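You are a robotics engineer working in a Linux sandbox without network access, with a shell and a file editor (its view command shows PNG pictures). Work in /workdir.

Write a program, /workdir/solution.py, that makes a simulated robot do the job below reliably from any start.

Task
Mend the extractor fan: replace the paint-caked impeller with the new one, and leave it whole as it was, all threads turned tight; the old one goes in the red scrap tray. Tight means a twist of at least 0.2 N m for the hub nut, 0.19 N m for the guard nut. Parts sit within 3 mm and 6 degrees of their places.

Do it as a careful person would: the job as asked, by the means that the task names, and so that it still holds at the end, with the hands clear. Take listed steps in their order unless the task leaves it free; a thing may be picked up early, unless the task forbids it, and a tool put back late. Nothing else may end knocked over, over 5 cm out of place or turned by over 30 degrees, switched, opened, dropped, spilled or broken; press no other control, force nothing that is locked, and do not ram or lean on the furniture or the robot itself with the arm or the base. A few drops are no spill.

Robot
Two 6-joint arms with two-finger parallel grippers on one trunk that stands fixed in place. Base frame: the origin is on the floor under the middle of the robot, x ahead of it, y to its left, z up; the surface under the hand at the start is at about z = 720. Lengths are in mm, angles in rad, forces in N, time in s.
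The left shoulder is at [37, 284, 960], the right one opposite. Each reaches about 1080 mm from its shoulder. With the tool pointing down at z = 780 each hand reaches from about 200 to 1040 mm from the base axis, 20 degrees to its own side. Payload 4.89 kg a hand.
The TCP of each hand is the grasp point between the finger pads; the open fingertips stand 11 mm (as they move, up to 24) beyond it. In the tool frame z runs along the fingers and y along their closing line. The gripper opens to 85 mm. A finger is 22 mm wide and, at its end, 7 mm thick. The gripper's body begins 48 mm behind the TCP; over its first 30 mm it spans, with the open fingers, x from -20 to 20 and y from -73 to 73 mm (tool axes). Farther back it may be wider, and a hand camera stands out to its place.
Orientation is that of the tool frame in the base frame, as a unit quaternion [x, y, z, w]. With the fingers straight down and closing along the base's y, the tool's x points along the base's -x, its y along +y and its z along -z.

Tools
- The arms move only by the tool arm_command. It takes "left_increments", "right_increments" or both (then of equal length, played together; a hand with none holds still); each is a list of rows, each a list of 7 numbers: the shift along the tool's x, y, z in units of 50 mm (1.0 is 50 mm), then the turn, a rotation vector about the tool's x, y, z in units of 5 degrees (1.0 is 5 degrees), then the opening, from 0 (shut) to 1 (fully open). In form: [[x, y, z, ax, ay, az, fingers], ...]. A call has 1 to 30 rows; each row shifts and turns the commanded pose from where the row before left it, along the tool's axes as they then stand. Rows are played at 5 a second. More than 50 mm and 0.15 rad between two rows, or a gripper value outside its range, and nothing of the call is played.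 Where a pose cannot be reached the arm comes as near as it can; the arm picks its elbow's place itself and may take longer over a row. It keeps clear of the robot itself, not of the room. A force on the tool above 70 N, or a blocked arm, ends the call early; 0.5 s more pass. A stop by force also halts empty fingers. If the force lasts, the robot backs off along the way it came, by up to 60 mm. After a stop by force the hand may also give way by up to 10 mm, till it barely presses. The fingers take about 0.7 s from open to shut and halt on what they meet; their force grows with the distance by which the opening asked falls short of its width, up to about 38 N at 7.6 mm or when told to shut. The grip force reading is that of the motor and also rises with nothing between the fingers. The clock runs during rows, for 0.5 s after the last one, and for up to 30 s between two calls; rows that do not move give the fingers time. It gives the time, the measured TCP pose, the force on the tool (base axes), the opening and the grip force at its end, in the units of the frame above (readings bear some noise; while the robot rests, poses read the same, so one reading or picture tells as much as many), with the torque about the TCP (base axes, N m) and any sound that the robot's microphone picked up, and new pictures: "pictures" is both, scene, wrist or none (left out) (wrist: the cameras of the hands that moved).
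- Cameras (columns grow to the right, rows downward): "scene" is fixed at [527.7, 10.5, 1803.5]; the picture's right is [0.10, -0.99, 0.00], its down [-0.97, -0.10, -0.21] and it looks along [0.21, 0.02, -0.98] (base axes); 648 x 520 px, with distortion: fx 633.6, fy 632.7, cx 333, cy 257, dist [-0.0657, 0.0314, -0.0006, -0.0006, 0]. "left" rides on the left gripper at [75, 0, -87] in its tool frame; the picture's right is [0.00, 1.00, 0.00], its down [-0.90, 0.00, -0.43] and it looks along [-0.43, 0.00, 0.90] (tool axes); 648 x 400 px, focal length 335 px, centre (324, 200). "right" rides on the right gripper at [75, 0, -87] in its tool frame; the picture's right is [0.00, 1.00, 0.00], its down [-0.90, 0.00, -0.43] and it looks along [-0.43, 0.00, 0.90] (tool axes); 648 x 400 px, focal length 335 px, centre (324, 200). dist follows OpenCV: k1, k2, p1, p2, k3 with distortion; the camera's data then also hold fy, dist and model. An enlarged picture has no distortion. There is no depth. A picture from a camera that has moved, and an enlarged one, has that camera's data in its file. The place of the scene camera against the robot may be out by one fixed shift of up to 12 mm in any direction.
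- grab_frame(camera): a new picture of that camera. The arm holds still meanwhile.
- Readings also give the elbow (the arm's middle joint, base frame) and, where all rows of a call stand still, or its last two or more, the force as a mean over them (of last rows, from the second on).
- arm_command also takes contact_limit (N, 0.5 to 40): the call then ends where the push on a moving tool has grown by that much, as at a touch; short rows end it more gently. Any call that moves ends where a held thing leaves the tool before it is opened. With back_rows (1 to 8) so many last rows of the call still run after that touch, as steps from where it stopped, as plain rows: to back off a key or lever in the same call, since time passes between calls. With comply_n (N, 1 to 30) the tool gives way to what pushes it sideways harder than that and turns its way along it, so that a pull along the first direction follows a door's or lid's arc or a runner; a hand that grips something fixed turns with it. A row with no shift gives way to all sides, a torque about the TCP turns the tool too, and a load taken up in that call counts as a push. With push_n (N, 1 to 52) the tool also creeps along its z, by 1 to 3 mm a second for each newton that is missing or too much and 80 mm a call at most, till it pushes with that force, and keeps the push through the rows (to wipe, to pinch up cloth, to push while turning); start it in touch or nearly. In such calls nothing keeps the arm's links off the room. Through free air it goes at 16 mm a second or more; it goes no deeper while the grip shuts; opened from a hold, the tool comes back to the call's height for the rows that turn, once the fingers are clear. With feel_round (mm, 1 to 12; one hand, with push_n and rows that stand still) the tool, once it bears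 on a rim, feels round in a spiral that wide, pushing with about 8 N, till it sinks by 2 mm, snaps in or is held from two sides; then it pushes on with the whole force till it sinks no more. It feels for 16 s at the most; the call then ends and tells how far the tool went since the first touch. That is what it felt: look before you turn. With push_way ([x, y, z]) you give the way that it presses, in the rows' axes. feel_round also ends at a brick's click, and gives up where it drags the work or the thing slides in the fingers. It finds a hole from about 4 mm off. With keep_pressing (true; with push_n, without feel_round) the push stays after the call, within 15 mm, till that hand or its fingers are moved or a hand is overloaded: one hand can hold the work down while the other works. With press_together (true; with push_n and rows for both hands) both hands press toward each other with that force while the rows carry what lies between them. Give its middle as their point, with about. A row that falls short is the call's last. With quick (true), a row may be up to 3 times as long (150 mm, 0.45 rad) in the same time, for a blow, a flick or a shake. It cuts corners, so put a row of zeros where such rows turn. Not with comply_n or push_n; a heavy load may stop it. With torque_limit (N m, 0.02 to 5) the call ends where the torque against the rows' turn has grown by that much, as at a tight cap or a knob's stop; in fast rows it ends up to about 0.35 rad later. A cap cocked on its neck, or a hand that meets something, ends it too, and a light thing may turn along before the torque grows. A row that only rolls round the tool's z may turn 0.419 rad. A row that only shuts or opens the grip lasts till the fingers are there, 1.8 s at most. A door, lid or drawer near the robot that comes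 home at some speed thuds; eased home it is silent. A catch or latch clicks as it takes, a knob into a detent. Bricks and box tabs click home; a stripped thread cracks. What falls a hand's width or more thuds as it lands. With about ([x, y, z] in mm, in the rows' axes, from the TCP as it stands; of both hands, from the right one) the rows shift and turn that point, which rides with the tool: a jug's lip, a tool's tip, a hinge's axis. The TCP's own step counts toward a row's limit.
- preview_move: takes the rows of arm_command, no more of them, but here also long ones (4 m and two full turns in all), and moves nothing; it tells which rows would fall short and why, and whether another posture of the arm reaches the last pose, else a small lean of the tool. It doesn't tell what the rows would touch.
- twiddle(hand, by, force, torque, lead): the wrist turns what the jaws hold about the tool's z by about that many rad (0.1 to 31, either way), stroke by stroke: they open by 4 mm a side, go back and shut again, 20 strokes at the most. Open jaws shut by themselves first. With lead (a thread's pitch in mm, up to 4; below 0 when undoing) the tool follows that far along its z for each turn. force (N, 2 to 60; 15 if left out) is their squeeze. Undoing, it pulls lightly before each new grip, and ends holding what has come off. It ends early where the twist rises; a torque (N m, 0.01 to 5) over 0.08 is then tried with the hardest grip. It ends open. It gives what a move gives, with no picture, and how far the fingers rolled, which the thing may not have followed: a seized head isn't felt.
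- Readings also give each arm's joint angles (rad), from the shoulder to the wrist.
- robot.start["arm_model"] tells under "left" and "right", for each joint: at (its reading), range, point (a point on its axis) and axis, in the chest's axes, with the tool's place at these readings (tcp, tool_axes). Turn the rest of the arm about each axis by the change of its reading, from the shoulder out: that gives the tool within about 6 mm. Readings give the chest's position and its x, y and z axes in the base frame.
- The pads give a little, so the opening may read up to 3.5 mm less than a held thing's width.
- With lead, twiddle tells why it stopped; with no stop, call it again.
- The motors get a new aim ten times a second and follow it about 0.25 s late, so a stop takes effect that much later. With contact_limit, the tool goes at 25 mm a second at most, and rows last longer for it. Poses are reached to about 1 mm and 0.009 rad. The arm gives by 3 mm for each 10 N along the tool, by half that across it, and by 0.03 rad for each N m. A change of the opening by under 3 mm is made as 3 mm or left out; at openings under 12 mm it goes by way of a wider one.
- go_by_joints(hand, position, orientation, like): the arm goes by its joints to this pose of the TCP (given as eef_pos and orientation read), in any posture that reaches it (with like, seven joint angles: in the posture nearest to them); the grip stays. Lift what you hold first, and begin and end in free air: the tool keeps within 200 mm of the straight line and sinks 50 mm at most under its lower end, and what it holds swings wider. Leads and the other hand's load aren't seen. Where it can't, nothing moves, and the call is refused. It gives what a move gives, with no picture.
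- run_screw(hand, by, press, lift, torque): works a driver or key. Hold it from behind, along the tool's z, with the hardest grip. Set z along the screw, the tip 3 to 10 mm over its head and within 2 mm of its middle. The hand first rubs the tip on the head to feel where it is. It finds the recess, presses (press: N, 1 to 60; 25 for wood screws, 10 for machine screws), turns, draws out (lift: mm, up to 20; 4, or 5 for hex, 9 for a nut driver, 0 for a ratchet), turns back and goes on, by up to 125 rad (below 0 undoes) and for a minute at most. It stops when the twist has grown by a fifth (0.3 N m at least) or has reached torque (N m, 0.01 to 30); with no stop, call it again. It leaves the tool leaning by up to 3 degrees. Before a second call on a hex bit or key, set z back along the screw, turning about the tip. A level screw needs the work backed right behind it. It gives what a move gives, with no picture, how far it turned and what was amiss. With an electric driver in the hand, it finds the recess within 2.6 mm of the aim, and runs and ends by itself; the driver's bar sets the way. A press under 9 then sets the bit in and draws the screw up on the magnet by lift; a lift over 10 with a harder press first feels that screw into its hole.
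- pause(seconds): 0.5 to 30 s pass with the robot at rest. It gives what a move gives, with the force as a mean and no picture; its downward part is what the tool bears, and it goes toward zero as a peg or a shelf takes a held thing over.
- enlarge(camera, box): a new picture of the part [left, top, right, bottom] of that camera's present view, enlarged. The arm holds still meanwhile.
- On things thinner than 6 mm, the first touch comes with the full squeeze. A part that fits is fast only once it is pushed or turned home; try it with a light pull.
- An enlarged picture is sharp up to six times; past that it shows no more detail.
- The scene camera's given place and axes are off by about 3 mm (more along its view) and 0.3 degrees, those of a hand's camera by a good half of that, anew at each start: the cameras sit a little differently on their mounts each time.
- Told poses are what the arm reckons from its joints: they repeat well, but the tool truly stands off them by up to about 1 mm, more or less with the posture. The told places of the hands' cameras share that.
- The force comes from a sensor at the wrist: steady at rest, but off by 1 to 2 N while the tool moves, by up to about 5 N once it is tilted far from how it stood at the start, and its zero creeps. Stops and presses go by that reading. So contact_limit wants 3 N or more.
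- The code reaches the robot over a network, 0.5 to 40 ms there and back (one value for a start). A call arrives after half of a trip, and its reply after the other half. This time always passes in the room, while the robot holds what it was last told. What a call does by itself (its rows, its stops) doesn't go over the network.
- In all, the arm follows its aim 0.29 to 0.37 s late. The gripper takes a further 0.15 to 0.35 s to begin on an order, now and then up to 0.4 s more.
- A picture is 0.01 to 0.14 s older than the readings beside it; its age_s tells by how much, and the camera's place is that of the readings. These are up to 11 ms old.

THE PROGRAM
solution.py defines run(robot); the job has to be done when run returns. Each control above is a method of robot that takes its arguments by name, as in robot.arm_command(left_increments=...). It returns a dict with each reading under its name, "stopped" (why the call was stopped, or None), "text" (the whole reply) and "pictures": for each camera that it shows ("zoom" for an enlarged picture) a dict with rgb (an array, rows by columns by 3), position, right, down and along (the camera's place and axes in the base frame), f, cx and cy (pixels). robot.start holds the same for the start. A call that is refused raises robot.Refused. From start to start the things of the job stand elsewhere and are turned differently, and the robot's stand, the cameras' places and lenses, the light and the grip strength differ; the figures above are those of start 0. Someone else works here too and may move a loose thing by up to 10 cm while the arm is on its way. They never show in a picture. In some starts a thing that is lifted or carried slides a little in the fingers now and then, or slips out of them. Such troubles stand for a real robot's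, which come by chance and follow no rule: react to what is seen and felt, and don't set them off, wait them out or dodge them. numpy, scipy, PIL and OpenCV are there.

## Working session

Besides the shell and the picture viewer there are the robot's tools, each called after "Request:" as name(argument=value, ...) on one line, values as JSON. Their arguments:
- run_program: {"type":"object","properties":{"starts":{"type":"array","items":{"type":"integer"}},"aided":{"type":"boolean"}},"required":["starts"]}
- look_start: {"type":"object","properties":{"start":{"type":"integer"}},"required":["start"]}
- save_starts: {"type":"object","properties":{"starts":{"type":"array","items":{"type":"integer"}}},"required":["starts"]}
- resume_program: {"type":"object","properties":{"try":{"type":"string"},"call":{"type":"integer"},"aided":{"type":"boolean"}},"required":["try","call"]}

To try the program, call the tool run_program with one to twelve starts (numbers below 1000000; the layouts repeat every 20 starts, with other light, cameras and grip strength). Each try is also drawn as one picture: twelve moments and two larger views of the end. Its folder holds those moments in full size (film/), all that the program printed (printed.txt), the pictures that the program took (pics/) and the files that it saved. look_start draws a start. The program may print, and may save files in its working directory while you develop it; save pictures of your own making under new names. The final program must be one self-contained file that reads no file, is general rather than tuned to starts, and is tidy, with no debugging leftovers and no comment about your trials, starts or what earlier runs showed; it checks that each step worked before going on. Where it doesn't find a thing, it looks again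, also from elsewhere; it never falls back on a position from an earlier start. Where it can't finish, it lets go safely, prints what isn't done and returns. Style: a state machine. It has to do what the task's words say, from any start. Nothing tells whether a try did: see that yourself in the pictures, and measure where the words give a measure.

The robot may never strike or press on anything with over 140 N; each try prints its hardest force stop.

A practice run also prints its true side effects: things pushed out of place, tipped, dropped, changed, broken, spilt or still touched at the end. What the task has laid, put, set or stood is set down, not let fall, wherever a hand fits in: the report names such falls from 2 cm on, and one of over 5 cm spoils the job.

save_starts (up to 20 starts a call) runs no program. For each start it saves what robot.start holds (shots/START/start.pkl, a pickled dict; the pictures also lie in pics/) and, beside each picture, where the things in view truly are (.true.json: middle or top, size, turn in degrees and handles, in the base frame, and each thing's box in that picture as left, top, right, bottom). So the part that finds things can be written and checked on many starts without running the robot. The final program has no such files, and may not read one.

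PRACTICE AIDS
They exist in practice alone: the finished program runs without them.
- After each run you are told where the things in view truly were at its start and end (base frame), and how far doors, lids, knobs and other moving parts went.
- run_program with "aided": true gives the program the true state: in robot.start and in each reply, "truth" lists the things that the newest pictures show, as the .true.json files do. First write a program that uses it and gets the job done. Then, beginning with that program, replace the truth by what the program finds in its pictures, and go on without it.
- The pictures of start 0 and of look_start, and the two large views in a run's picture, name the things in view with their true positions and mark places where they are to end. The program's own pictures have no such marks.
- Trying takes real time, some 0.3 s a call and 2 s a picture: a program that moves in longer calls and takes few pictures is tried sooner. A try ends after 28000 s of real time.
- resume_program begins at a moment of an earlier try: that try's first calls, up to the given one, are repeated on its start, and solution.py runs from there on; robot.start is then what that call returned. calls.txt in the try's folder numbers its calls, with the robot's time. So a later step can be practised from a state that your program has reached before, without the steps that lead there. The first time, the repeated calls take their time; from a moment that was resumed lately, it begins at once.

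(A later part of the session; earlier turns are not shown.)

View /workdir/runs/019_start0/film.png

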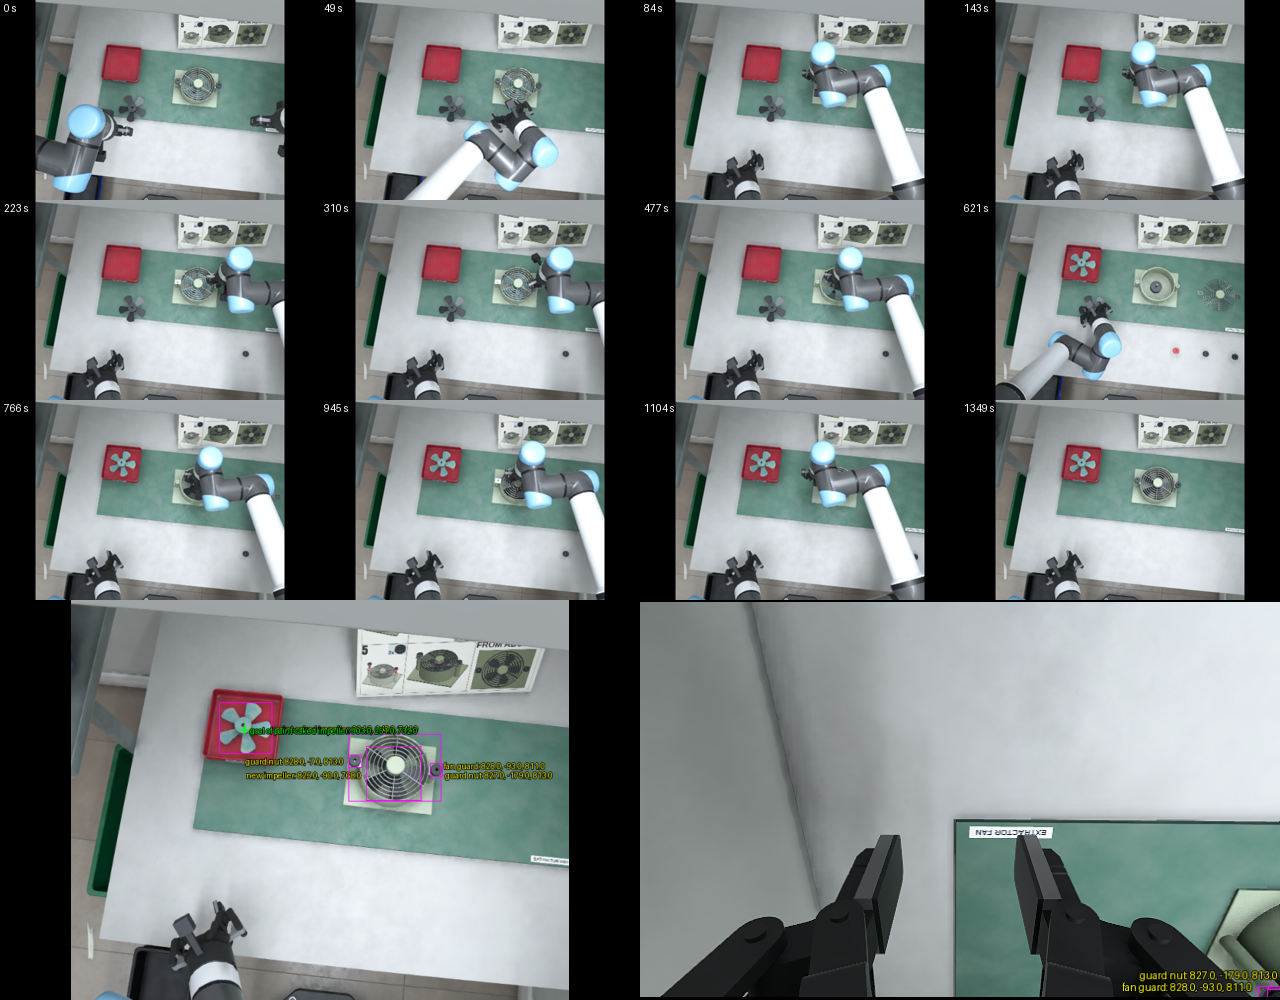

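```bash
cd /workdir && grep -E "==|CALIB|SETBACK|T fan housing" runs/019_start0/log.txt | cut -c1-200; sed -n 1,150p runs/019_start0/log.txt | cut -c1-190
```

```text
            T fan housing (825.0, -95.0, 770.0, -90.0, 0)
== STATE draw back the left arm call 0 real 0
== STATE find the fan call 1 real 3
      CALIB [0.75 0.44 1.58] [ 0.13  0.01 -0.14] [826.16 -94.65 727.64   0.   -89.82] share 0.87
== STATE find the new impeller call 25 real 26
      CALIB [ 1.52  0.47 -2.79] [ 0.11  0.15 -0.  ] [826.17 -94.64 727.57   0.   -89.84] share 0.89
== STATE take off the first guard nut call 37 real 39
            T fan housing (826.0, -95.0, 770.0, -90.0, 0)
== STATE take off the second guard nut call 136 real 248
            T fan housing (826.0, -94.0, 770.0, -90.0, 0)
            T fan housing (826.0, -95.0, 770.0, -90.0, 0)
            T fan housing (826.0, -94.0, 770.0, -90.0, 0)
== STATE take off the guard call 231 real 431
== STATE take off the hub nut call 256 real 461
            T fan housing (827.0, -94.0, 770.0, -90.0, 0)
== STATE take off the old impeller call 351 real 646
== STATE put the old impeller in the scrap tray call 376 real 689
== STATE fetch the new impeller call 415 real 748
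== STATE put on the new impeller call 437 real 782
== STATE tighten the hub nut call 489 real 871
== STATE put on the guard call 613 real 1038
!! SETBACK put on the guard : Setback('the fingers did not get round the guard')
== STATE put on the guard call 630 real 1049
== STATE tighten the first guard nut call 682 real 1089
            T fan housing (828.0, -94.0, 770.0, -91.0, 0)
            T fan housing (827.0, -94.0, 770.0, -91.0, 0)
            T fan housing (827.0, -94.0, 770.0, -90.0, 0)
            T fan housing (827.0, -94.0, 770.0, -91.0, 0)
== STATE tighten the second guard nut call 839 real 1344
            T fan housing (828.0, -93.0, 770.0, -90.0, 0)
            T fan housing (827.0, -93.0, 770.0, -91.0, 0)
            T fan housing (828.0, -93.0, 770.0, -91.0, 0)
== STATE take the hands away call 982 real 1697
== END real 1702
            T new impeller (703.0, 179.0, 740.0, 105.0, 0)
            T fan guard (825.0, -95.0, 811.0, -90.0, 0)
            T hub nut (825.0, -95.0, 788.0, -90.0, 0)
            T guard nut0 (825.0, -9.0, 813.0, -90.0, 0)
            T guard nut1 (825.0, -181.0, 813.0, -90.0, 0)
            T paint-caked impeller (825.0, -98.0, 768.0, -90.0, 0)
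            T fan housing (825.0, -95.0, 770.0, -90.0, 0)
            T red scrap tray (903.0, 251.0, 743.0, -90.0, 0)
            T extractor fan board (825.0, -95.0, 724.0, -90.0, 0)
== STATE draw back the left arm call 0 real 0
  #1 l draw_back<g                t=5.3 n23 [479.5 239.5 900.2] e [-0.5 -0.5  0.2] [-0.2  0.1 -0.2] F [0.5, -1.1, -1.6] Tz 0.13 gap 85.1 j6 -129 
== STATE find the fan call 1 real 3
  #2 r travel<find                t=7.7 n9 [ 716.9 -119.7 1022.9] e [-0.1  0.2  0.5] [0. 0. 0.] F [0.3, -0.2, 0.1] Tz -0.01 gap 85.1 j6 14 
      search CLOSED_FAN v 2 near [ 820. -120.  728.] best [828. -94. 728.   0. -90.] [0.84 0.47 0.41 0.39] 0.7s
      fit recognise<find CLOSED_FAN v [2] [826.62 -94.49 728.61   0.26 -90.01] d [-1.38 -0.49  0.61] stray 1.83 share 0.96
  #5 r open<survey_fan            t=11.5 n1 [ 716.9 -119.9 1022.9] e [ 0.  -0.2  0. ] [0. 0. 0.] F [-0.1, -0.2, 0.0] Tz -0.01 gap 0.0 j6 14 
  #6 r travel<survey_fan          t=13.9 n9 [827.5 -94.8 869.2] e [ 0.9 -0.3 -0.7] [0. 0. 0.] F [-0.5, 0.1, 0.3] Tz -0.01 gap 0.0 j6 14 
            T leaflet (1137.0, -191.0, 853.0, -82.0, 0)
  #7 r survey_fan<g               t=17.6 n23 [827.5 -94.8 843.9] e [ 0.   0.  19.7] [0. 0. 0.] F [-0.4, 0.0, 1.2] Tz 0.0 gap 0.0 j6 14 stopped in row 16 (right hand): the force on the tool c
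  #8 r survey_fan<g               t=18.6 n2 [827.3 -95.1 883.6] e [-0.2 -0.3 -0.3] [0. 0. 0.] F [0.3, -0.5, 0.1] Tz -0.01 gap 0.0 j6 14 
  #9 r open<survey_fan            t=20.5 n1 [827.3 -95.1 883.8] e [-0.2 -0.3 -0.1] [0. 0. 0.] F [0.1, -0.4, 0.2] Tz -0.01 gap 85.1 j6 14 
  #10 r survey_fan<g               t=21.3 n1 [826.2 -94.1 897.1] e [-0.4  0.4 -0.5] [0. 0. 0.] F [-0.2, 0.1, 0.5] Tz -0.01 gap 85.1 j6 14 
  #11 r roll_to<survey_fan         t=23.3 n7 [826.2 -94.1 897.4] e [-0.4  0.4 -0.2] [-0.1  0.1  0.2] F [0.0, 0.0, 0.2] Tz -0.02 gap 85.1 j6 -135 
  #14 r survey_fan<g               t=25.4 n2 [ 825.9 -154.2  897.2] e [-0.7  0.3 -0.4] [ 0.1  0.2 -0. ] F [-0.1, 0.0, -0.3] Tz 0.0 gap 85.1 j6 -139 
  #15 r roll_to<survey_fan         t=27.0 n5 [ 826.1 -154.4  897.4] e [-0.5  0.1 -0.2] [ 0.2 -0.  -0.4] F [0.0, 0.0, 0.5] Tz 0.0 gap 85.1 j6 -45 
  #18 r survey_fan<g               t=29.3 n3 [826.  -34.5 897.6] e [-0.6 -0.   0. ] [-0.1 -0.1 -0.1] F [-0.1, -0.7, 0.3] Tz 0.0 gap 85.1 j6 -37 
  #19 r roll_to<survey_fan         t=30.7 n4 [826.  -34.5 897.7] e [-0.6 -0.   0.1] [-0.1 -0.1 -0.1] F [-0.4, -0.1, 0.2] Tz -0.01 gap 85.1 j6 45 
  #22 r survey_fan<g               t=32.8 n2 [826.3 -94.8 897.3] e [-0.3 -0.3 -0.3] [-0.  -0.1  0.2] F [0.0, 0.3, -0.1] Tz -0.02 gap 85.1 j6 41 
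  #23 r roll_to<survey_fan         t=34.4 n5 [826.3 -95.  897.5] e [-0.3 -0.5 -0.1] [-0.1  0.1 -0.1] F [-0.1, -0.1, 0.8] Tz -0.01 gap 85.1 j6 135 
      fit calibrate<calibrate CLOSED_FAN v [3] [825.25 -94.38 728.05   0.29 -90.15] d [-1.38  0.11  0.45] stray 1.65 share 0.92
      fit calibrate<calibrate CLOSED_FAN v [4] [826.64 -93.61 728.84   0.37 -89.95] d [0.02 0.88 1.24] stray 2.16 share 0.89
      fit calibrate<calibrate CLOSED_FAN v [5] [826.59 -95.38 728.79   0.08 -90.11] d [-0.03 -0.89  1.19] stray 1.58 share 0.91
      fit calibrate<calibrate CLOSED_FAN v [6] [825.57 -95.32 729.18   0.33 -89.89] d [-1.06 -0.83  1.58] stray 2.47 share 0.86
      CALIB [0.75 0.44 1.58] [ 0.13  0.01 -0.14] [826.16 -94.65 727.64   0.   -89.82] share 0.87
== STATE find the new impeller call 25 real 26
  #26 r travel<go_home             t=36.4 n1 [826.3 -95.  897.6] e [-0.3 -0.5  0. ] [-0.1  0.1  0.2] F [-0.2, 0.2, 0.3] Tz -0.01 gap 85.1 j6 135 
  #27 r roll_to<travel             t=38.2 n6 [826.3 -95.  897.5] e [-0.3 -0.5 -0.1] [ 0.1 -0.2  0.4] F [-0.2, 0.3, 0.0] Tz 0.0 gap 85.1 j6 -0 
  #28 r travel<go_home             t=42.7 n19 [ 559.1 -519.6  950. ] e [-0.9  0.4 -0. ] [ 0.1 -0.2  0.3] F [0.7, 0.0, 0.1] Tz -0.01 gap 85.1 j6 -27 
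  #29 l travel<survey_spares       t=46.1 n14 [625.5 -65.2 903.2] e [-0.7 -0.5  0.6] [-0.2  0.2 -0. ] F [0.7, -0.6, -1.6] Tz 0.1 gap 85.1 j6 -107 
  #32 l travel<survey_spares       t=48.8 n5 [696.9 -44.6 903. ] e [0.7 0.1 0.4] [-0.2  0.2 -0. ] F [0.3, -1.3, -1.7] Tz 0.15 gap 85.1 j6 -113 
      fit calibrate<calibrate CLOSED_FAN v [7] [826.54 -94.41 724.31   0.26 -89.82] d [ 0.38  0.25 -3.33] stray 3.77 share 0.83
      fit calibrate<calibrate CLOSED_FAN v [8] [826.12 -94.92 724.41   0.57 -90.23] d [-0.03 -0.27 -3.23] stray 4.47 share 0.85
      CALIB [ 1.52  0.47 -2.79] [ 0.11  0.15 -0.  ] [826.17 -94.64 727.57   0.   -89.84] share 0.89
  #35 l travel<find                t=52.7 n11 [619.5 187.9 902.4] e [-0.3 -0.6 -0.2] [ 0.1 -0.   0.2] F [0.7, -1.1, -1.4] Tz 0.15 gap 85.1 j6 -130 
      search IMPELLER v 9 near [686.16 235.35 723.64] best [706.16 175.35 723.64   0.    31.5 ] [0.82 0.19 0.19 0.19] 0.1s
      fit recognise<find IMPELLER v [9] [704.64 176.3  728.3    0.2   32.6 ] d [-1.51  0.96  4.66] stray 5.59 share 0.97
== STATE take off the first guard nut call 37 real 39
  #38 l travel<go_home             t=55.9 n7 [480.  240.6 898.7] e [ 0.   0.6 -1.3] [-0.  -0.3 -0. ] F [0.7, -1.3, -1.9] Tz 0.17 gap 85.1 j6 -129 
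  #39 r travel<visit_housing       t=60.3 n19 [828.6 -96.9 890.5] e [ 2.4 -2.2 -2.1] [-0.2  0.2 -0.3] F [-0.6, 0.2, 0.3] Tz 0.0 gap 85.1 j6 14 
      fit follow_housing<visit_housing BASE_PLATE v [10] [826.15 -94.9  727.64   0.   -90.  ] d [-0.01 -0.24 -0.  ] stray 0.57 share 0.96
  #42 r open<measure               t=62.8 n1 [828.6 -97.  890.5] e [ 0.  -0.1  0. ] [-0.  0. -0.] F [0.3, -0.1, 0.2] Tz -0.01 gap 46.4 j6 14 
  #43 r travel<measure             t=66.1 n13 [826.2  -8.2 889.7] e [0.3 0.5 0.1] [-0.2  0.   0. ] F [0.1, 0.1, 0.5] Tz 0.0 gap 46.4 j6 -61 
  #46 r measure<pick               t=69.9 n11 [826.3  -8.7 889.9] e [ 0.4 -0.   0.3] [ 0.2 -0.1 -0.1] F [-0.1, 0.2, -0.2] Tz 0.0 gap 46.4 j6 19 
      search GUARD_NUT v 11 near [825.9   -8.65 804.64] best [826.5   -8.65 804.64   0.   -89.82] [0.83 0.25 0.19 0.17] 0.0s
      search GUARD_NUT v 12 near [825.9   -8.65 804.64] best [826.5   -8.65 804.64   0.   -89.82] [0.71 0.22 0.22 0.19] 0.0s
      fit measure<pick GUARD_NUT v [11, 12] [826.78  -8.42 804.97   0.95 -89.82] d [0.28 0.23 0.33] stray 0.48 share 0.74
  #49 r settle<pick                t=72.5 n4 [827.6  -8.7 851.4] e [ 0.8 -0.3  0.6] [ 0.2 -0.1  0. ] F [0.3, 0.0, 0.7] Tz 0.01 gap 46.4 j6 19 
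  #50 r settle<pick                t=73.5 n2 [826.1  -7.7 850. ] e [-0.7  0.7 -0.8] [0.2 0.  0. ] F [0.4, 0.6, 0.2] Tz 0.0 gap 46.4 j6 19 
  #51 r settle<pick                t=74.5 n2 [826.4  -8.8 850.9] e [-0.4 -0.4  0.1] [-0.3 -0.1 -0. ] F [0.3, 0.2, 0.5] Tz 0.0 gap 46.4 j6 19 
  #52 r settle<pick                t=75.5 n2 [827.3  -8.4 851.6] e [0.5 0.  0.8] [0.2 0.  0. ] F [0.3, -0.2, 0.6] Tz 0.01 gap 46.4 j6 19 
  #53 r pick<take_off_nut          t=77.2 n5 [826.1  -8.4 834.2] e [-0.7  0.  -0.8] [-0.3 -0.1 -0. ] F [0.3, 0.3, 0.9] Tz 0.01 gap 46.4 j6 19 
      fit pick<take_off_nut GUARD_NUT v [13] [826.05  -8.85 804.96   0.03 -89.82] d [-0.72 -0.43 -0.  ] stray 0.84 share 0.82
      feel pick<take_off_nut [0.68 0.01] rel [0.68 0.01]
  #59 r open<shut_on               t=83.1 n1 [826.   -8.9 834.3] e [-0.8 -0.5 -0.7] [-0.3 -0.1 -0. ] F [0.4, -2.8, 1.3] Tz 0.0 gap 25.9 j6 19 
      fit pick<take_off_nut GUARD_NUT v [14] [826.09  -8.25 804.95   0.03 -89.82] d [-0.69  0.17 -0.02] stray 0.71 share 0.75
      feel is_fast<unscrew [1.05 0.  ] rel [ 0.37 -0.01]
  #63 r is_fast<unscrew            t=86.0 n1 [826.   -8.9 834.3] e [-0.8 -0.5 -3.6] [-0.3 -0.1 -0. ] F [1.1, -2.9, -4.1] Tz 0.01 gap 25.9 j6 19 
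      feel is_fast<unscrew [-4.41  0.  ] rel [-5.09 -0.01]
  #65 r is_fast<unscrew            t=88.7 n1 [826.   -8.9 834.3] e [-0.8 -0.5 -1.1] [-0.3 -0.1 -0. ] F [0.8, 0.0, -1.5] Tz 0.0 gap 25.9 j6 19 
  #66 r roll_to<unscrew            t=90.9 n8 [824.2  -8.9 834.8] e [-2.6 -0.5 -1. ] [-0.2  0.5  0. ] F [-7.6, -2.6, -2.1] Tz -0.03 gap 25.9 j6 -158 
            T guard nut0 (825.0, -9.0, 813.0, 87.0, 0)
      feel is_fast<unscrew [-1.66 -0.02] rel [-2.34 -0.03]
  #68 r is_fast<unscrew            t=92.8 n1 [824.4  -8.9 834.8] e [-2.4 -0.5 -2.6] [-0.2  0.5  0.2] F [-6.7, -1.4, -3.4] Tz -0.03 gap 25.9 j6 -158 
      feel is_fast<unscrew [-3.54 -0.03] rel [-4.22 -0.04]
  #70 r is_fast<unscrew            t=94.6 n1 [824.5  -8.9 834.8] e [-2.3 -0.5 -0.5] [-0.2  0.5  0.2] F [-6.5, -0.8, -2.0] Tz -0.04 gap 25.9 j6 -158 
  #71 r open<regrip                t=97.1 n1 [824.2  -8.7 833.9] e [-2.6 -0.3 -1.4] [-0.2  0.  -0.2] F [0.3, -0.1, 0.6] Tz -0.01 gap 38.9 j6 -157 
  #72 r regrip<unscrew             t=100.5 n14 [826.6  -8.5 835.3] e [-0.2 -0.1 -0. ] [ 0.  -0.1 -0.3] F [-0.1, -0.1, 0.3] Tz -0.01 gap 38.9 j6 158 
  #73 r open<shut_on               t=101.8 n1 [826.3  -8.6 834.5] e [-0.5 -0.2 -0.8] [-0.   0.4  0.2] F [-1.2, 0.3, 0.1] Tz -0.02 gap 25.9 j6 157 
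  #74 r roll_to<unscrew            t=105.4 n14 [826.5  -8.7 835.4] e [-0.3 -0.3 -0.8] [-0.2  0.   0.1] F [-0.5, -1.4, -1.1] Tz -0.01 gap 25.9 j6 -157 
            T guard nut0 (825.0, -9.0, 814.0, 42.0, 0)
      feel is_fast<unscrew [-1.41  0.03] rel [-2.09  0.02]
  #76 r is_fast<unscrew            t=107.2 n1 [826.5  -8.6 835.4] e [-0.3 -0.2 -2.5] [-0.2  0.  -0. ] F [0.0, -2.8, -5.3] Tz 0.03 gap 25.9 j6 -157 
            T guard nut0 (826.0, -9.0, 814.0, 42.0, 0)
      feel is_fast<unscrew [-4.96  0.02] rel [-5.64  0.01]
  #78 r is_fast<unscrew            t=109.1 n1 [826.5  -8.6 835.4] e [-0.3 -0.2  0.3] [-0.2  0.  -0. ] F [-0.3, -0.6, 0.1] Tz 0.01 gap 25.9 j6 -157 
  #79 r open<regrip                t=110.3 n1 [826.5  -8.6 835.5] e [-0.3 -0.2  0.4] [-0.2  0.  -0. ] F [0.0, 0.1, 0.4] Tz 0.0 gap 38.9 j6 -157 
  #80 r regrip<unscrew             t=113.7 n14 [826.4  -8.2 836. ] e [-0.4  0.2  0.9] [-0.1  0.1 -0.3] F [-0.2, -0.1, 0.0] Tz -0.01 gap 38.9 j6 158 
  #81 r open<shut_on               t=115.1 n1 [826.4  -8.1 836. ] e [-0.4  0.3  0.9] [-0.   0.1 -0.2] F [-0.4, 0.5, 0.7] Tz -0.01 gap 25.9 j6 158 
  #82 r roll_to<unscrew            t=118.6 n14 [826.7  -8.8 836.5] e [-0.1 -0.4  0.6] [-0.2 -0.1  0. ] F [-0.5, -3.1, 0.6] Tz -0.04 gap 25.9 j6 -158 
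            T guard nut0 (826.0, -9.0, 815.0, -3.0, 0)
      feel is_fast<unscrew [ 0.54 -0.03] rel [-0.14 -0.04]
  #84 r is_fast<unscrew            t=120.4 n1 [826.7  -8.8 836.6] e [-0.1 -0.4 -2. ] [-0.2 -0.1  0. ] F [0.1, -0.7, -6.6] Tz 0.02 gap 25.9 j6 -158 
      feel is_fast<unscrew [-7.68  0.02] rel [-8.36  0.01]
  #86 r is_fast<unscrew            t=122.2 n1 [826.7  -8.8 836.5] e [-0.1 -0.4  2.1] [-0.2 -0.1  0. ] F [-1.7, -1.0, 0.8] Tz 0.01 gap 25.9 j6 -158 
  #87 r open<regrip                t=123.5 n1 [826.8  -8.8 835.6] e [ 0.  -0.4  1.2] [-0.2 -0.1  0. ] F [0.1, -0.4, 0.6] Tz -0.01 gap 38.9 j6 -158 
  #88 r regrip<unscrew             t=126.9 n14 [826.8  -8.2 836.1] e [0.  0.2 1.7] [-0.1  0.2 -0.3] F [0.6, 0.2, 0.8] Tz -0.01 gap 38.9 j6 157 
  #89 r open<shut_on               t=128.1 n1 [826.8  -8.2 835.3] e [0.  0.2 0.9] [ 0.   0.3 -0.3] F [-0.2, 0.5, 0.1] Tz -0.01 gap 25.9 j6 157 
  #90 r roll_to<unscrew            t=131.7 n14 [827.   -8.6 836.1] e [ 0.2 -0.2  0.8] [-0.2  0.1 -0.1] F [0.6, -0.8, -2.6] Tz -0.04 gap 25.9 j6 -158 
            T fan guard (826.0, -95.0, 811.0, -90.0, 0)
            T guard nut0 (826.0, -9.0, 816.0, -48.0, 0)
            T paint-caked impeller (826.0, -98.0, 768.0, -90.0, 0)
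            T fan housing (826.0, -95.0, 770.0, -90.0, 0)
      feel is_fast<unscrew [-2.85  0.  ] rel [-3.53 -0.01]
  #92 r is_fast<unscrew            t=133.6 n1 [827.   -8.7 836.1] e [ 0.2 -0.3  2.6] [-0.2  0.1 -0.1] F [-0.2, -0.2, 1.5] Tz -0.01 gap 25.9 j6 -158 
  #93 r open<regrip                t=134.8 n1 [826.9  -9.  835.3] e [ 0.1 -0.6  1.8] [-0.2  0.1 -0.1] F [-0.2, 0.2, 0.3] Tz -0.01 gap 38.9 j6 -158 
  #94 r regrip<unscrew             t=138.2 n14 [826.6  -8.2 835. ] e [-0.2  0.2  1.5] [-0.1  0.3 -0.3] F [0.6, -0.1, 0.4] Tz 0.0 gap 38.9 j6 158 
  #95 r open<shut_on               t=139.7 n1 [826.6  -8.1 835.1] e [-0.2  0.3  1.6] [-0.1  0.3  0.2] F [0.5, -0.3, 0.9] Tz 0.0 gap 25.9 j6 157 
  #96 r roll_to<unscrew            t=143.1 n14 [827.   -8.7 836. ] e [ 0.2 -0.3  1.6] [-0.2  0.   0.3] F [-0.5, -2.7, -1.6] Tz -0.03 gap 25.9 j6 -158 
            T guard nut0 (826.0, -9.0, 817.0, -93.0, 0)
      feel is_fast<unscrew [-1.72 -0.03] rel [-2.4  -0.04]
  #98 r is_fast<unscrew            t=144.9 n1 [827.   -8.7 836. ] e [ 0.2 -0.3  0. ] [-0.2  0.   0.2] F [0.1, -0.8, -4.6] Tz 0.02 gap 25.9 j6 -158 
      feel is_fast<unscrew [-4.99  0.02] rel [-5.67  0.01]
  #100 r is_fast<unscrew            t=146.9 n1 [827.   -8.7 836. ] e [ 0.2 -0.3  2.9] [-0.2  0.   0.2] F [-0.6, -0.2, 1.7] Tz 0.01 gap 25.9 j6 -158 
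  #101 r open<regrip                t=148.3 n1 [826.7  -8.6 834.9] e [-0.1 -0.2  1.8] [-0.2  0.   0.2] F [0.1, 0.3, 0.1] Tz -0.02 gap 38.9 j6 -158 
  #102 r regrip<unscrew             t=151.8 n14 [826.8  -8.7 835.6] e [ 0.  -0.3  2.5] [-0.   0.1  0. ] F [-0.1, -0.2, 0.0] Tz -0.01 gap 38.9 j6 158 
  #103 r open<shut_on               t=153.2 n1 [826.5  -8.3 835.5] e [-0.3  0.1  2.4] [-0.1  0.2 -0.1] F [-1.4, 1.5, 0.5] Tz -0.02 gap 25.9 j6 158 
  #104 r roll_to<unscrew            t=156.6 n14 [826.7  -8.9 836.2] e [-0.1 -0.5  2.2] [-0.2 -0.1  0. ] F [-0.1, -0.2, -0.2] Tz -0.03 gap 25.9 j6 -157 
            T guard nut0 (826.0, -9.0, 818.0, -138.0, 0)
      feel is_fast<unscrew [0.17 0.01] rel [-0.51  0.  ]
  #106 r is_fast<unscrew            t=158.4 n1 [826.7  -8.9 836.2] e [-0.1 -0.5 -0.3] [-0.2 -0.1 -0.1] F [0.1, -0.2, -7.1] Tz 0.01 gap 25.9 j6 -157 
      feel is_fast<unscrew [-7.83  0.02] rel [-8.51  0.01]
  #108 r is_fast<unscrew            t=160.3 n1 [826.7  -8.9 836.2] e [-0.1 -0.5  4. ] [-0.2 -0.1 -0.1] F [-2.0, -0.8, 0.4] Tz 0.01 gap 25.9 j6 -157 
  #109 r open<regrip                t=161.5 n1 [826.7  -8.6 835.1] e [-0.1 -0.2  2.9] [-0.2 -0.1 -0.1] F [0.3, -0.5, 0.4] Tz -0.01 gap 39.6 j6 -157 
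  #110 r regrip<unscrew             t=164.9 n14 [826.4  -8.  834.9] e [-0.4  0.4  2.7] [-0.3  0.1  0. ] F [0.1, -0.2, 0.2] Tz 0.0 gap 39.6 j6 158 
  #111 r open<shut_on               t=166.2 n1 [826.5  -8.3 835. ] e [-0.3  0.1  2.8] [-0.4  0.1  0. ] F [1.2, -0.4, 0.6] Tz 0.02 gap 25.9 j6 158 
  #112 r roll_to<unscrew            t=169.8 n14 [826.4  -8.8 835.6] e [-0.4 -0.4  2.5] [-0.1  0.  -0.1] F [0.0, -0.1, 0.3] Tz -0.04 gap 25.9 j6 -157 
            T guard nut0 (826.0, -9.0, 819.0, 177.0, 0)
      feel is_fast<unscrew [ 0.56 -0.01] rel [-0.12 -0.02]
  #114 r is_fast<unscrew            t=171.6 n1 [826.4  -8.8 835.6] e [-0.4 -0.4 -0.2] [-0.2  0.  -0.1] F [0.0, 0.1, -6.3] Tz -0.02 gap 25.9 j6 -157 
      feel is_fast<unscrew [-7.45  0.  ] rel [-8.13 -0.01]
  #116 r is_fast<unscrew            t=173.4 n1 [826.4  -8.8 835.6] e [-0.4 -0.4  3.9] [-0.1  0.  -0.1] F [-2.1, -1.0, 0.6] Tz -0.02 gap 25.9 j6 -157 
  #117 r open<regrip                t=174.7 n1 [826.6  -8.6 834.7] e [-0.2 -0.2  3. ] [-0.1  0.  -0.1] F [0.2, -0.3, 0.7] Tz -0.01 gap 39.6 j6 -157 
  #118 r regrip<unscrew             t=178.1 n14 [826.5  -8.4 835.2] e [-0.3  0.   3.5] [-0.1  0.2  0. ] F [0.4, -0.4, 0.5] Tz -0.02 gap 39.6 j6 158 
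  #119 r open<shut_on               t=179.5 n1 [826.5  -8.3 835.1] e [-0.3  0.1  3.4] [-0.1  0.2  0. ] F [0.1, 0.4, 0.4] Tz -0.02 gap 25.9 j6 157 
  #120 r roll_to<unscrew            t=182.9 n14 [826.6  -8.5 836.7] e [-0.2 -0.1  4.1] [-0.2 -0.1 -0. ] F [0.0, -0.3, 0.0] Tz -0.01 gap 25.9 j6 -157 
            T guard nut0 (826.0, -8.0, 820.0, 131.0, 1)
            T guard nut1 (826.0, -181.0, 813.0, -90.0, 0)
      feel is_fast<unscrew [ 0.08 -0.02] rel [-0.6  -0.03]
  #122 r is_fast<unscrew            t=184.8 n1 [826.5  -8.4 838.4] e [-0.3  0.   3.3] [-0.2 -0.1 -0.2] F [-0.3, -0.1, 0.0] Tz -0.01 gap 25.9 j6 -157 
            T guard nut0 (826.0, -9.0, 822.0, 131.0, 1)
      feel is_fast<unscrew [-0.14 -0.01] rel [-0.82 -0.02]
  #124 r is_fast<unscrew            t=186.6 n1 [826.5  -8.6 840.5] e [-0.3 -0.2  3.1] [-0.2 -0.1 -0.2] F [0.1, -0.1, 0.0] Tz -0.02 gap 25.9 j6 -157 
            T guard nut0 (826.0, -9.0, 824.0, 131.0, 1)
      feel is_fast<unscrew [ 0.15 -0.02] rel [-0.53 -0.03]
  #126 r is_fast<unscrew            t=188.5 n1 [826.5  -8.7 843.6] e [-0.3 -0.3  3.7] [-0.2 -0.1 -0.2] F [-0.1, -0.5, 0.3] Tz -0.02 gap 25.9 j6 -157 
            T guard nut0 (826.0, -9.0, 827.0, 131.0, 1)
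      feel is_fast<unscrew [-0.01 -0.02] rel [-0.69 -0.03]
  #128 r is_fast<unscrew            t=190.3 n1 [826.6  -8.6 845.7] e [-0.2 -0.2  3.4] [-0.2 -0.1 -0.2] F [0.2, -0.1, 0.2] Tz -0.01 gap 25.9 j6 -157 
            T guard nut0 (826.0, -9.0, 829.0, 131.0, 1)
  #129 r lift<put_aside             t=191.7 n4 [826.4  -8.6 863.7] e [-0.4 -0.2  3.7] [-0.2 -0.1 -0.2] F [-0.1, -0.1, -0.1] Tz -0.02 gap 25.9 j6 -157 
```

```bash
cd /workdir && grep -E "==|CALIB|SETBACK|T fan housing" runs/019_start3/log.txt | cut -c1-200; awk '/STATE tighten the first guard nut/,/STATE tighten the second/' runs/019_start3/log.txt | cut -c1-175 | head -130
```

```text
            T fan housing (825.0, -45.0, 770.0, -90.0, 0)
== STATE draw back the left arm call 0 real 0
== STATE find the fan call 1 real 3
      CALIB [ 0.41 -0.55  0.77] [-0.09  0.09 -0.16] [823.9  -44.7  727.02   0.   -90.03] share 0.86
== STATE find the new impeller call 25 real 27
      CALIB [-0.13 -1.08  0.46] [0.07 0.04 0.06] [823.91 -44.73 727.03   0.   -90.02] share 0.86
== STATE take off the first guard nut call 37 real 42
            T fan housing (825.0, -44.0, 770.0, -90.0, 0)
== STATE take off the second guard nut call 134 real 248
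            T fan housing (824.0, -44.0, 770.0, -90.0, 0)
== STATE take off the guard call 225 real 431
== STATE take off the hub nut call 253 real 463
            T fan housing (823.0, -44.0, 770.0, -90.0, 0)
== STATE take off the old impeller call 347 real 666
== STATE put the old impeller in the scrap tray call 374 real 710
== STATE fetch the new impeller call 411 real 769
== STATE put on the new impeller call 432 real 797
== STATE tighten the hub nut call 475 real 871
            T fan housing (823.0, -43.0, 770.0, -90.0, 0)
            T fan housing (822.0, -43.0, 770.0, -90.0, 0)
            T fan housing (823.0, -43.0, 770.0, -90.0, 0)
== STATE put on the guard call 612 real 1096
== STATE tighten the first guard nut call 654 real 1132
            T fan housing (822.0, -43.0, 770.0, -90.0, 0)
            T fan housing (822.0, -42.0, 770.0, -90.0, 0)
== STATE tighten the second guard nut call 814 real 1444
            T fan housing (822.0, -41.0, 770.0, -90.0, 0)
== STATE take the hands away call 962 real 1806
== END real 1809
== STATE tighten the first guard nut call 654 real 1132
  #655 r travel<visit_housing       t=954.7 n3 [821.6 -42.9 892.1] e [ 0.1 -0.7  0.1] [ 0.2 -0.3 -0.1] F [-0.1, 0.3, -0.5] Tz -0.02 gap 60.8 j6 17 
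      fit follow_housing<visit_housing BASE_PLATE v [74] [821.62 -42.77 727.02   0.   -90.2 ] d [ 0.11 -0.57 -0.  ] stray 0.70 share 0.85
  #658 r open<measure               t=957.3 n1 [821.6 -42.9 892. ] e [ 0.   0.  -0.1] [0.  0.1 0. ] F [0.1, 0.1, -0.6] Tz -0.02 gap 45.6 j6 17 
  #659 r travel<measure             t=961.0 n15 [ 553.1 -283.8  809.4] e [-1.1  0.3  1.4] [-0.   0.4  0. ] F [0.5, 0.4, -0.2] Tz 0.0 gap 45.6 j6 -80 
  #662 r measure<pick               t=964.9 n11 [ 554.7 -284.3  808.1] e [ 0.5 -0.2  0.1] [ 0.1  0.1 -0. ] F [0.4, 0.2, -0.2] Tz -0.02 gap 45.6 j6 0 
      search GUARD_NUT v 75 near [ 553.95 -283.59  722.99] best [ 553.35 -285.39  722.99    0.    -89.79] [0.83 0.24 0.2  0.19] 0.0s
      search GUARD_NUT v 76 near [ 553.95 -283.59  722.99] best [ 552.15 -284.19  722.99    0.    -89.79] [0.79 0.23 0.18 0.18] 0.0s
      fit measure<pick GUARD_NUT v [75, 76] [ 553.7  -283.86  720.08    0.52  -89.79] d [ 0.16  0.27 -0.08] stray 0.33 share 0.77
  #665 r settle<pick                t=967.5 n4 [ 554.4 -284.1  766.3] e [ 0.7 -0.2  0.4] [-0.  0.  0.] F [0.3, 0.1, 0.0] Tz -0.01 gap 45.6 j6 0 
  #666 r settle<pick                t=968.5 n2 [ 554.3 -284.1  766.4] e [ 0.6 -0.2  0.5] [-0.  -0.1 -0. ] F [0.2, 0.0, 0.3] Tz 0.0 gap 45.6 j6 0 
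  #667 r settle<pick                t=969.6 n2 [ 553.2 -284.2  765.2] e [-0.5 -0.3 -0.7] [ 0.  -0.1 -0. ] F [0.0, 0.1, 0.0] Tz 0.0 gap 45.6 j6 0 
  #668 r settle<pick                t=970.7 n2 [ 553.7 -283.2  766.2] e [-0.   0.7  0.3] [ 0.  -0.1 -0. ] F [0.5, 0.1, 0.0] Tz 0.01 gap 45.6 j6 0 
  #669 r pick<put_on_nut            t=972.4 n5 [ 553.9 -283.6  750.2] e [0.2 0.3 0.1] [-0.  0. -0.] F [0.3, 0.3, 0.4] Tz 0.0 gap 45.6 j6 0 
      fit pick<put_on_nut GUARD_NUT v [77] [ 553.43 -284.    720.07    0.05  -89.79] d [-0.27 -0.14 -0.01] stray 0.31 share 0.75
      feel pick<put_on_nut [0.35 0.  ] rel [ 0.25 -0.01]
  #675 r open<shut_on               t=978.7 n1 [ 554.  -284.1  750.4] e [ 0.3 -0.2  0.3] [-0.1  0.2 -0. ] F [0.3, 0.1, 0.1] Tz -0.01 gap 26.0 j6 0 
      fit pick<put_on_nut GUARD_NUT v [78] [ 553.44 -283.19  720.06    0.04  -89.79] d [-0.27  0.67 -0.02] stray 0.72 share 0.77
      feel is_fast<put_on_nut [0.14 0.  ] rel [-0.21  0.  ]
  #679 r is_fast<put_on_nut         t=981.7 n1 [ 553.8 -284.   752.2] e [ 0.1 -0.1 -0.5] [-0.1  0.2 -0. ] F [0.3, -0.1, -0.3] Tz -0.01 gap 26.0 j6 0 
            T guard nut0 (555.0, -284.0, 730.0, -43.0, 0)
      feel is_fast<put_on_nut [-0.36 -0.02] rel [-0.71 -0.02]
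  #681 r is_fast<put_on_nut         t=983.6 n1 [ 553.9 -283.9  755. ] e [ 0.2 -0.  -0.1] [-0.1  0.2 -0. ] F [0.3, 0.0, -0.8] Tz -0.03 gap 26.0 j6 0 
            T guard nut0 (555.0, -284.0, 733.0, -43.0, 0)
      feel is_fast<put_on_nut [-0.94 -0.01] rel [-1.29 -0.01]
  #683 r is_fast<put_on_nut         t=985.5 n1 [ 553.8 -283.9  757. ] e [ 0.1 -0.  -0.2] [-0.1  0.2 -0. ] F [0.2, 0.1, -0.7] Tz -0.02 gap 26.0 j6 0 
            T guard nut0 (555.0, -284.0, 735.0, -43.0, 0)
      feel is_fast<put_on_nut [-0.68 -0.03] rel [-1.03 -0.03]
  #685 r is_fast<put_on_nut         t=987.4 n1 [ 553.7 -283.9  759. ] e [-0.  -0.  -0.5] [-0.1  0.2 -0. ] F [0.1, 0.1, -0.9] Tz -0.02 gap 26.0 j6 0 
            T guard nut0 (555.0, -284.0, 737.0, -43.0, 0)
  #686 r lift<bring_to_seat         t=988.4 n2 [ 553.6 -283.9  766.8] e [-0.1 -0.  -0.6] [-0.1  0.2 -0. ] F [-0.2, 0.0, -0.6] Tz -0.03 gap 26.0 j6 0 
            T guard nut0 (555.0, -284.0, 745.0, -43.0, 0)
  #687 r travel<bring_to_seat       t=992.9 n19 [823.1  43.  858.4] e [ 0.7  0.2 -2. ] [-0.1  0.3 -0. ] F [0.0, -0.1, -0.3] Tz -0.01 gap 26.0 j6 23 
            T guard nut0 (824.0, 43.0, 836.0, -43.0, 0)
      fit follow_housing<bring_to_seat BASE_PLATE v [79] [821.39 -43.33 727.02   0.   -90.17] d [-0.12 -1.12 -0.  ] stray 1.29 share 0.96
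      fit bring_to_seat<start_thread GUARD_NUT v [80] [822.57  43.63 828.15   0.09 -89.8 ] d [-0.07 -0.08 -0.01] stray 0.10 share 0.75
  #692 r roll_to<start_thread       t=997.4 n8 [822.8  43.3 858.4] e [-0.3  0.3  0. ] [ 0.1 -0.1 -0.1] F [0.0, -0.4, -0.8] Tz -0.01 gap 26.0 j6 -157 
            T guard nut0 (821.0, 44.0, 836.0, 137.0, 0)
  #693 r settle<line_up             t=998.4 n2 [820.7  43.6 844.2] e [-0.5 -0.  -0.2] [ 0.2 -0.2 -0.1] F [0.1, 0.1, 0.2] Tz 0.01 gap 26.0 j6 -157 
            T guard nut0 (819.0, 44.0, 822.0, 137.0, 0)
  #694 r settle<line_up             t=999.5 n2 [821.3  43.8 845.1] e [0.1 0.2 0.7] [-0.   0.3 -0.1] F [0.4, 0.1, 0.1] Tz -0.01 gap 26.0 j6 -157 
            T guard nut0 (819.0, 44.0, 823.0, 137.0, 1)
  #695 r settle<line_up             t=1000.6 n2 [821.4  43.7 844.4] e [0.2 0.1 0. ] [-0.3 -0.3 -0.1] F [0.5, -0.1, 0.1] Tz -0.01 gap 26.0 j6 -157 
            T guard nut0 (820.0, 44.0, 822.0, 137.0, 0)
  #696 r settle<line_up             t=1001.7 n2 [821.3  43.7 843.9] e [ 0.1  0.1 -0.5] [-0.   0.3  0.4] F [0.3, 0.1, 0.1] Tz -0.01 gap 26.0 j6 -158 
            T guard nut0 (820.0, 44.0, 822.0, 137.0, 1)
  #697 r start_thread<put_on_nut    t=1003.2 n5 [821.3  43.6 841.5] e [-0.  -0.1  4.6] [ 0.  -0.1 -0. ] F [0.5, 0.3, 0.5] Tz 0.0 gap 26.0 j6 -158 stopped in row 5 (right hand)
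            T guard nut0 (820.0, 44.0, 820.0, 137.0, 0)
  #698 r roll_to<start_thread       t=1007.1 n14 [823.6  43.7 840.5] e [ 2.3  0.1 -0.1] [ 0.  -0.6 -0.3] F [5.1, -0.3, 4.0] Tz 0.02 gap 26.0 j6 158 
            T guard nut0 (823.0, 43.0, 818.0, -177.0, 0)
      feel is_fast<start_thread [4.2  0.03] rel [3.85 0.03]
  #700 r is_fast<start_thread       t=1009.1 n1 [823.5  43.7 840.5] e [-0.1  0.  -4.7] [-0. -0.  0.] F [6.4, -0.2, -2.4] Tz 0.03 gap 26.0 j6 158 
            T guard nut0 (823.0, 43.0, 819.0, -177.0, 0)
      feel is_fast<start_thread [-2.27  0.01] rel [-2.62  0.01]
  #702 r is_fast<start_thread       t=1011.0 n1 [823.5  43.7 840.6] e [-0.1  0.  -6. ] [-0.   0.1 -0.1] F [6.8, 0.9, -5.8] Tz -0.01 gap 26.0 j6 158 
      feel is_fast<start_thread [-5.6   0.01] rel [-5.95  0.01]
  #704 r is_fast<start_thread       t=1013.0 n1 [823.3  43.7 840.5] e [-0.3  0.  -3.1] [ 0.   0.  -0.1] F [5.5, 0.3, -0.2] Tz 0.0 gap 26.0 j6 158 
            T hub nut (822.0, -43.0, 788.0, 169.0, 0)
            T guard nut0 (823.0, 43.0, 818.0, -177.0, 0)
            T fan housing (822.0, -43.0, 770.0, -90.0, 0)
  #705 r open<regrip                t=1014.6 n1 [823.4  43.7 840.5] e [-0.2  0.  -3.1] [ 0.   0.  -0.1] F [0.1, 0.4, -0.3] Tz -0.01 gap 38.7 j6 158 
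  #706 r regrip<screw_home          t=1018.1 n14 [821.7  43.6 840.2] e [-1.9 -0.1 -3.4] [-0.   0.5  0.1] F [0.2, -0.1, -0.2] Tz -0.01 gap 38.7 j6 -157 
  #707 r open<shut_on               t=1019.6 n1 [821.7  43.1 840.3] e [-1.9 -0.6 -3.3] [-0.   0.5  0.2] F [0.3, -2.4, 0.0] Tz 0.0 gap 26.0 j6 -157 
  #708 r screw_home<put_on_nut      t=1020.5 n1 [821.7  43.2 840.3] e [-1.9 -0.5 -3.3] [-0.1  0.5  0.5] F [0.4, -3.1, -0.3] Tz 0.02 gap 26.0 j6 -154 
            T guard nut0 (823.0, 44.0, 818.0, 180.0, 0)
      feel screw_home<put_on_nut [-0.24  0.01] rel [-0.59  0.01]
  #712 r roll_to<screw_home         t=1027.1 n14 [821.8  42.4 839.3] e [-1.8 -1.3 -3.5] [-0.1  0.3 -0. ] F [0.7, -4.9, 2.0] Tz 0.01 gap 26.0 j6 158 
            T hub nut (822.0, -42.0, 788.0, 169.0, 0)
            T guard nut0 (822.0, 44.0, 818.0, -132.0, 0)
            T fan housing (822.0, -42.0, 770.0, -90.0, 0)
  #713 r open<regrip                t=1028.8 n1 [821.7  42.4 839.3] e [-1.9 -1.3 -3.5] [-0.2  0.3 -0.2] F [0.4, 0.3, -0.1] Tz 0.0 gap 38.7 j6 158 
  #714 r regrip<screw_home          t=1032.3 n14 [821.7  43.7 838.5] e [-1.9 -0.  -4.3] [-0.   0.5  0.4] F [0.3, 0.0, -0.2] Tz -0.01 gap 38.7 j6 -158 
  #715 r open<shut_on               t=1033.8 n1 [821.6  43.2 838.6] e [-2.  -0.5 -4.2] [-0.1  0.5  0.5] F [0.0, -2.1, 0.1] Tz 0.0 gap 26.0 j6 -158 
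  #716 r roll_to<screw_home         t=1037.2 n14 [821.9  42.4 837.9] e [-1.7 -1.3 -4. ] [-0.   0.1  0.1] F [0.6, -4.9, 2.6] Tz 0.01 gap 26.0 j6 158 
            T new impeller (824.0, -39.0, 768.0, 55.0, 0)
            T fan guard (822.0, -42.0, 811.0, -90.0, 0)
            T guard nut0 (822.0, 44.0, 817.0, -87.0, 0)
  #717 r open<regrip                t=1038.9 n1 [821.9  42.4 837.9] e [-1.7 -1.3 -4. ] [-0.1  0.2 -0. ] F [0.5, 0.1, 0.0] Tz -0.01 gap 38.7 j6 158 
  #718 r regrip<screw_home          t=1042.4 n14 [821.2  43.7 837.2] e [-2.4 -0.  -4.7] [-0.   0.6  0.4] F [0.1, 0.1, 0.0] Tz -0.01 gap 38.7 j6 -157 
  #719 r open<shut_on               t=1043.9 n1 [821.2  43.2 837.3] e [-2.4 -0.5 -4.6] [-0.1  0.6  0.4] F [0.4, -2.2, 0.3] Tz -0.02 gap 26.0 j6 -157 
  #720 r roll_to<screw_home         t=1048.2 n14 [821.5  42.2 836.4] e [-2.1 -1.5 -4.6] [-0.1  0.2 -0. ] F [0.6, -4.1, 2.8] Tz 0.01 gap 26.0 j6 158 
            T guard nut0 (822.0, 44.0, 816.0, -42.0, 0)
  #721 r open<regrip                t=1049.9 n1 [821.4  42.1 836.3] e [-2.2 -1.6 -4.7] [-0.1  0.2 -0.2] F [0.3, 0.3, 0.0] Tz -0.01 gap 38.7 j6 158 
  #722 r regrip<screw_home          t=1053.3 n14 [820.8  44.1 835.5] e [-2.8  0.4 -5.5] [0.2 0.4 0.4] F [0.3, -0.1, -0.3] Tz -0.01 gap 38.7 j6 -158 
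  #723 r open<shut_on               t=1054.8 n1 [821.   43.4 835.9] e [-2.6 -0.3 -5.1] [0.1 0.4 0.4] F [-0.2, -2.5, 0.3] Tz -0.01 gap 26.0 j6 -158 
  #724 r roll_to<screw_home         t=1058.7 n14 [821.4  42.2 835.2] e [-2.2 -1.5 -4.9] [-0.1  0.3  0.2] F [-0.3, -3.5, 2.4] Tz 0.01 gap 26.0 j6 158 
            T guard nut0 (822.0, 44.0, 815.0, 3.0, 0)
  #725 r open<regrip                t=1060.8 n1 [821.3  42.2 835.2] e [-2.3 -1.5 -4.9] [-0.3  0.1 -0. ] F [0.6, 0.2, 0.1] Tz -0.01 gap 38.7 j6 158 
  #726 r regrip<screw_home          t=1064.4 n14 [821.4  43.9 834.5] e [-2.2  0.2 -5.6] [0.1 0.7 0.4] F [-0.3, 0.2, 0.0] Tz -0.01 gap 38.7 j6 -158 
  #727 r open<shut_on               t=1065.6 n1 [821.4  43.3 834.6] e [-2.2 -0.4 -5.5] [-0.1  0.7  0.5] F [-0.2, -2.2, -0.1] Tz -0.02 gap 26.0 j6 -158 
  #728 r roll_to<screw_home         t=1069.1 n14 [821.6  42.5 833.6] e [-2.  -1.2 -5.7] [-0.1  0.5 -0. ] F [2.2, -3.2, 1.2] Tz 0.01 gap 26.0 j6 158 
            T guard nut0 (822.0, 44.0, 814.0, 48.0, 0)
  #729 r open<regrip                t=1070.4 n1 [821.4  43.4 832.7] e [-2.2 -0.3 -6.6] [0.  0.5 0.3] F [0.6, 0.2, 0.1] Tz -0.02 gap 38.7 j6 158 
  #730 r regrip<screw_home          t=1073.9 n14 [821.1  43.5 833.2] e [-2.5 -0.2 -6.1] [-0.   0.5  0.1] F [0.2, 0.0, -0.3] Tz -0.01 gap 38.7 j6 -157 
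  #731 r open<shut_on               t=1075.3 n1 [821.2  43.1 833.3] e [-2.4 -0.6 -6. ] [-0.1  0.5  0.1] F [0.0, -1.9, -0.2] Tz 0.0 gap 26.0 j6 -157 
  #732 r roll_to<screw_home         t=1079.2 n14 [821.5  42.6 832.5] e [-2.1 -1.1 -5.9] [-0.   0.4  0.1] F [1.4, -2.7, 1.9] Tz 0.01 gap 26.0 j6 158 
            T hub nut (822.0, -42.0, 788.0, 170.0, 0)
            T guard nut0 (822.0, 44.0, 813.0, 93.0, 0)
  #733 r open<regrip                t=1080.7 n1 [821.1  43.3 831.3] e [-2.5 -0.4 -7.1] [0.1 0.4 0.3] F [0.6, -0.1, -0.2] Tz -0.01 gap 38.7 j6 157 
  #734 r regrip<screw_home          t=1084.4 n14 [821.2  43.4 831.7] e [-2.4 -0.3 -6.7] [0.2 0.5 0.3] F [0.3, 0.0, 0.0] Tz -0.02 gap 38.7 j6 -158 
  #735 r open<shut_on               t=1085.8 n1 [821.1  43.1 831.8] e [-2.5 -0.6 -6.6] [0.1 0.5 0.3] F [0.5, -0.8, 0.1] Tz 0.0 gap 26.0 j6 -158 
            T guard nut0 (822.0, 44.0, 813.0, 94.0, 0)
  #736 r roll_to<screw_home         t=1087.7 n14 [822.3  44.3 831.6] e [-1.3  0.6 -5.9] [   0.8    0.1 -152.3] F [1.9, -0.2, -0.2] Tz -0.07 gap 26.0 j6 -50 stopped in row 6 (r
            T guard nut0 (822.0, 44.0, 813.0, -14.0, 0)
  #737 r screw_home<put_on_nut      t=1088.6 n1 [822.3  44.3 831.6] e [-0. -0.  0.] [-0.  -0.   0.7] F [1.8, -0.5, -0.4] Tz 0.06 gap 26.0 j6 -47 
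            T guard nut0 (822.0, 44.0, 813.0, -18.0, 0)
      feel screw_home<put_on_nut [ 0.1 -0. ] rel [-0.25 -0.  ]
  #741 r roll_to<screw_home         t=1092.5 n9 [822.4  44.2 831.6] e [ 0.1 -0.1  0.6] [   0.5    0.2 -161.5] F [1.8, -0.4, 0.1] Tz -0.09 gap 26.0 j6 -41 stopped in row 2 (rig
            T guard nut0 (822.0, 44.0, 813.0, -23.0, 0)
  #742 r screw_home<put_on_nut      t=1093.4 n1 [822.5  44.2 831.6] e [ 0.1 -0.   0. ] [-0.  -0.   1.5] F [-1.7, 0.8, 0.1] Tz 0.11 gap 26.0 j6 -38 
            T guard nut0 (822.0, 44.0, 813.0, -26.0, 0)
      feel screw_home<put_on_nut [ 0.04 -0.03] rel [-0.31 -0.03]
  #746 r roll_to<screw_home         t=1097.4 n9 [822.6  44.1 831.6] e [ 0.2 -0.1  0.6] [   0.5    0.1 -168.3] F [0.0, -0.2, -0.1] Tz -0.12 gap 25.6 j6 -33 stopped in row 2 (ri
            T guard nut0 (822.0, 44.0, 813.0, -25.0, 0)
  #747 r screw_home<put_on_nut      t=1098.2 n1 [822.6  44.1 831.6] e [-0. -0.  0.] [-0.   0.   1.1] F [0.2, 0.0, 0.1] Tz 0.14 gap 25.6 j6 -30 
            T guard nut0 (822.0, 44.0, 813.0, -27.0, 0)
      feel screw_home<put_on_nut [ 0.18 -0.03] rel [-0.17 -0.03]
  #751 r roll_to<screw_home         t=1102.2 n9 [822.6  44.1 831.6] e [-0.  -0.   0.5] [   0.6    0.1 -174.6] F [-0.6, 0.1, 0.8] Tz -0.1 gap 24.1 j6 -27 stopped in row 2 (righ
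            T guard nut0 (822.0, 44.0, 813.0, -19.0, 0)
  #752 r screw_home<put_on_nut      t=1103.0 n1 [822.7  44.1 831.6] e [ 0.1 -0.   0. ] [-0.1 -0.   0.8] F [-0.9, -0.1, 0.8] Tz 0.1 gap 24.1 j6 -24 
            T guard nut0 (822.0, 44.0, 813.0, -22.0, 0)
      feel screw_home<put_on_nut [0.1  0.01] rel [-0.25  0.01]
  #756 r roll_to<screw_home         t=1107.0 n8 [822.7  44.  831.6] e [ 0.1 -0.1  0.5] [ -0.4   0.  178.6] F [0.2, 0.6, 0.0] Tz -0.13 gap 24.1 j6 -21 stopped in row 2 (right h
            T guard nut0 (822.0, 44.0, 813.0, -25.0, 0)
  #757 r screw_home<put_on_nut      t=1107.8 n1 [822.8  44.  831.6] e [0.1 0.  0. ] [-0.   0.   0.9] F [2.5, -1.5, -0.2] Tz 0.09 gap 24.1 j6 -18 
            T guard nut0 (822.0, 44.0, 813.0, -28.0, 0)
      feel screw_home<put_on_nut [0.04 0.02] rel [-0.31  0.02]
  #761 r roll_to<screw_home         t=1111.8 n8 [822.8  44.  831.5] e [0.1 0.  0.4] [ -0.4   0.2 173.3] F [-0.5, 0.7, -0.3] Tz -0.13 gap 24.1 j6 -15 stopped in row 2 (right ha
            T guard nut0 (822.0, 44.0, 813.0, -30.0, 0)
  #762 r screw_home<put_on_nut      t=1112.6 n1 [822.8  43.9 831.5] e [-0.  -0.1  0. ] [-0.   0.   1.4] F [-1.0, -1.0, 1.2] Tz 0.13 gap 24.1 j6 -12 
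```

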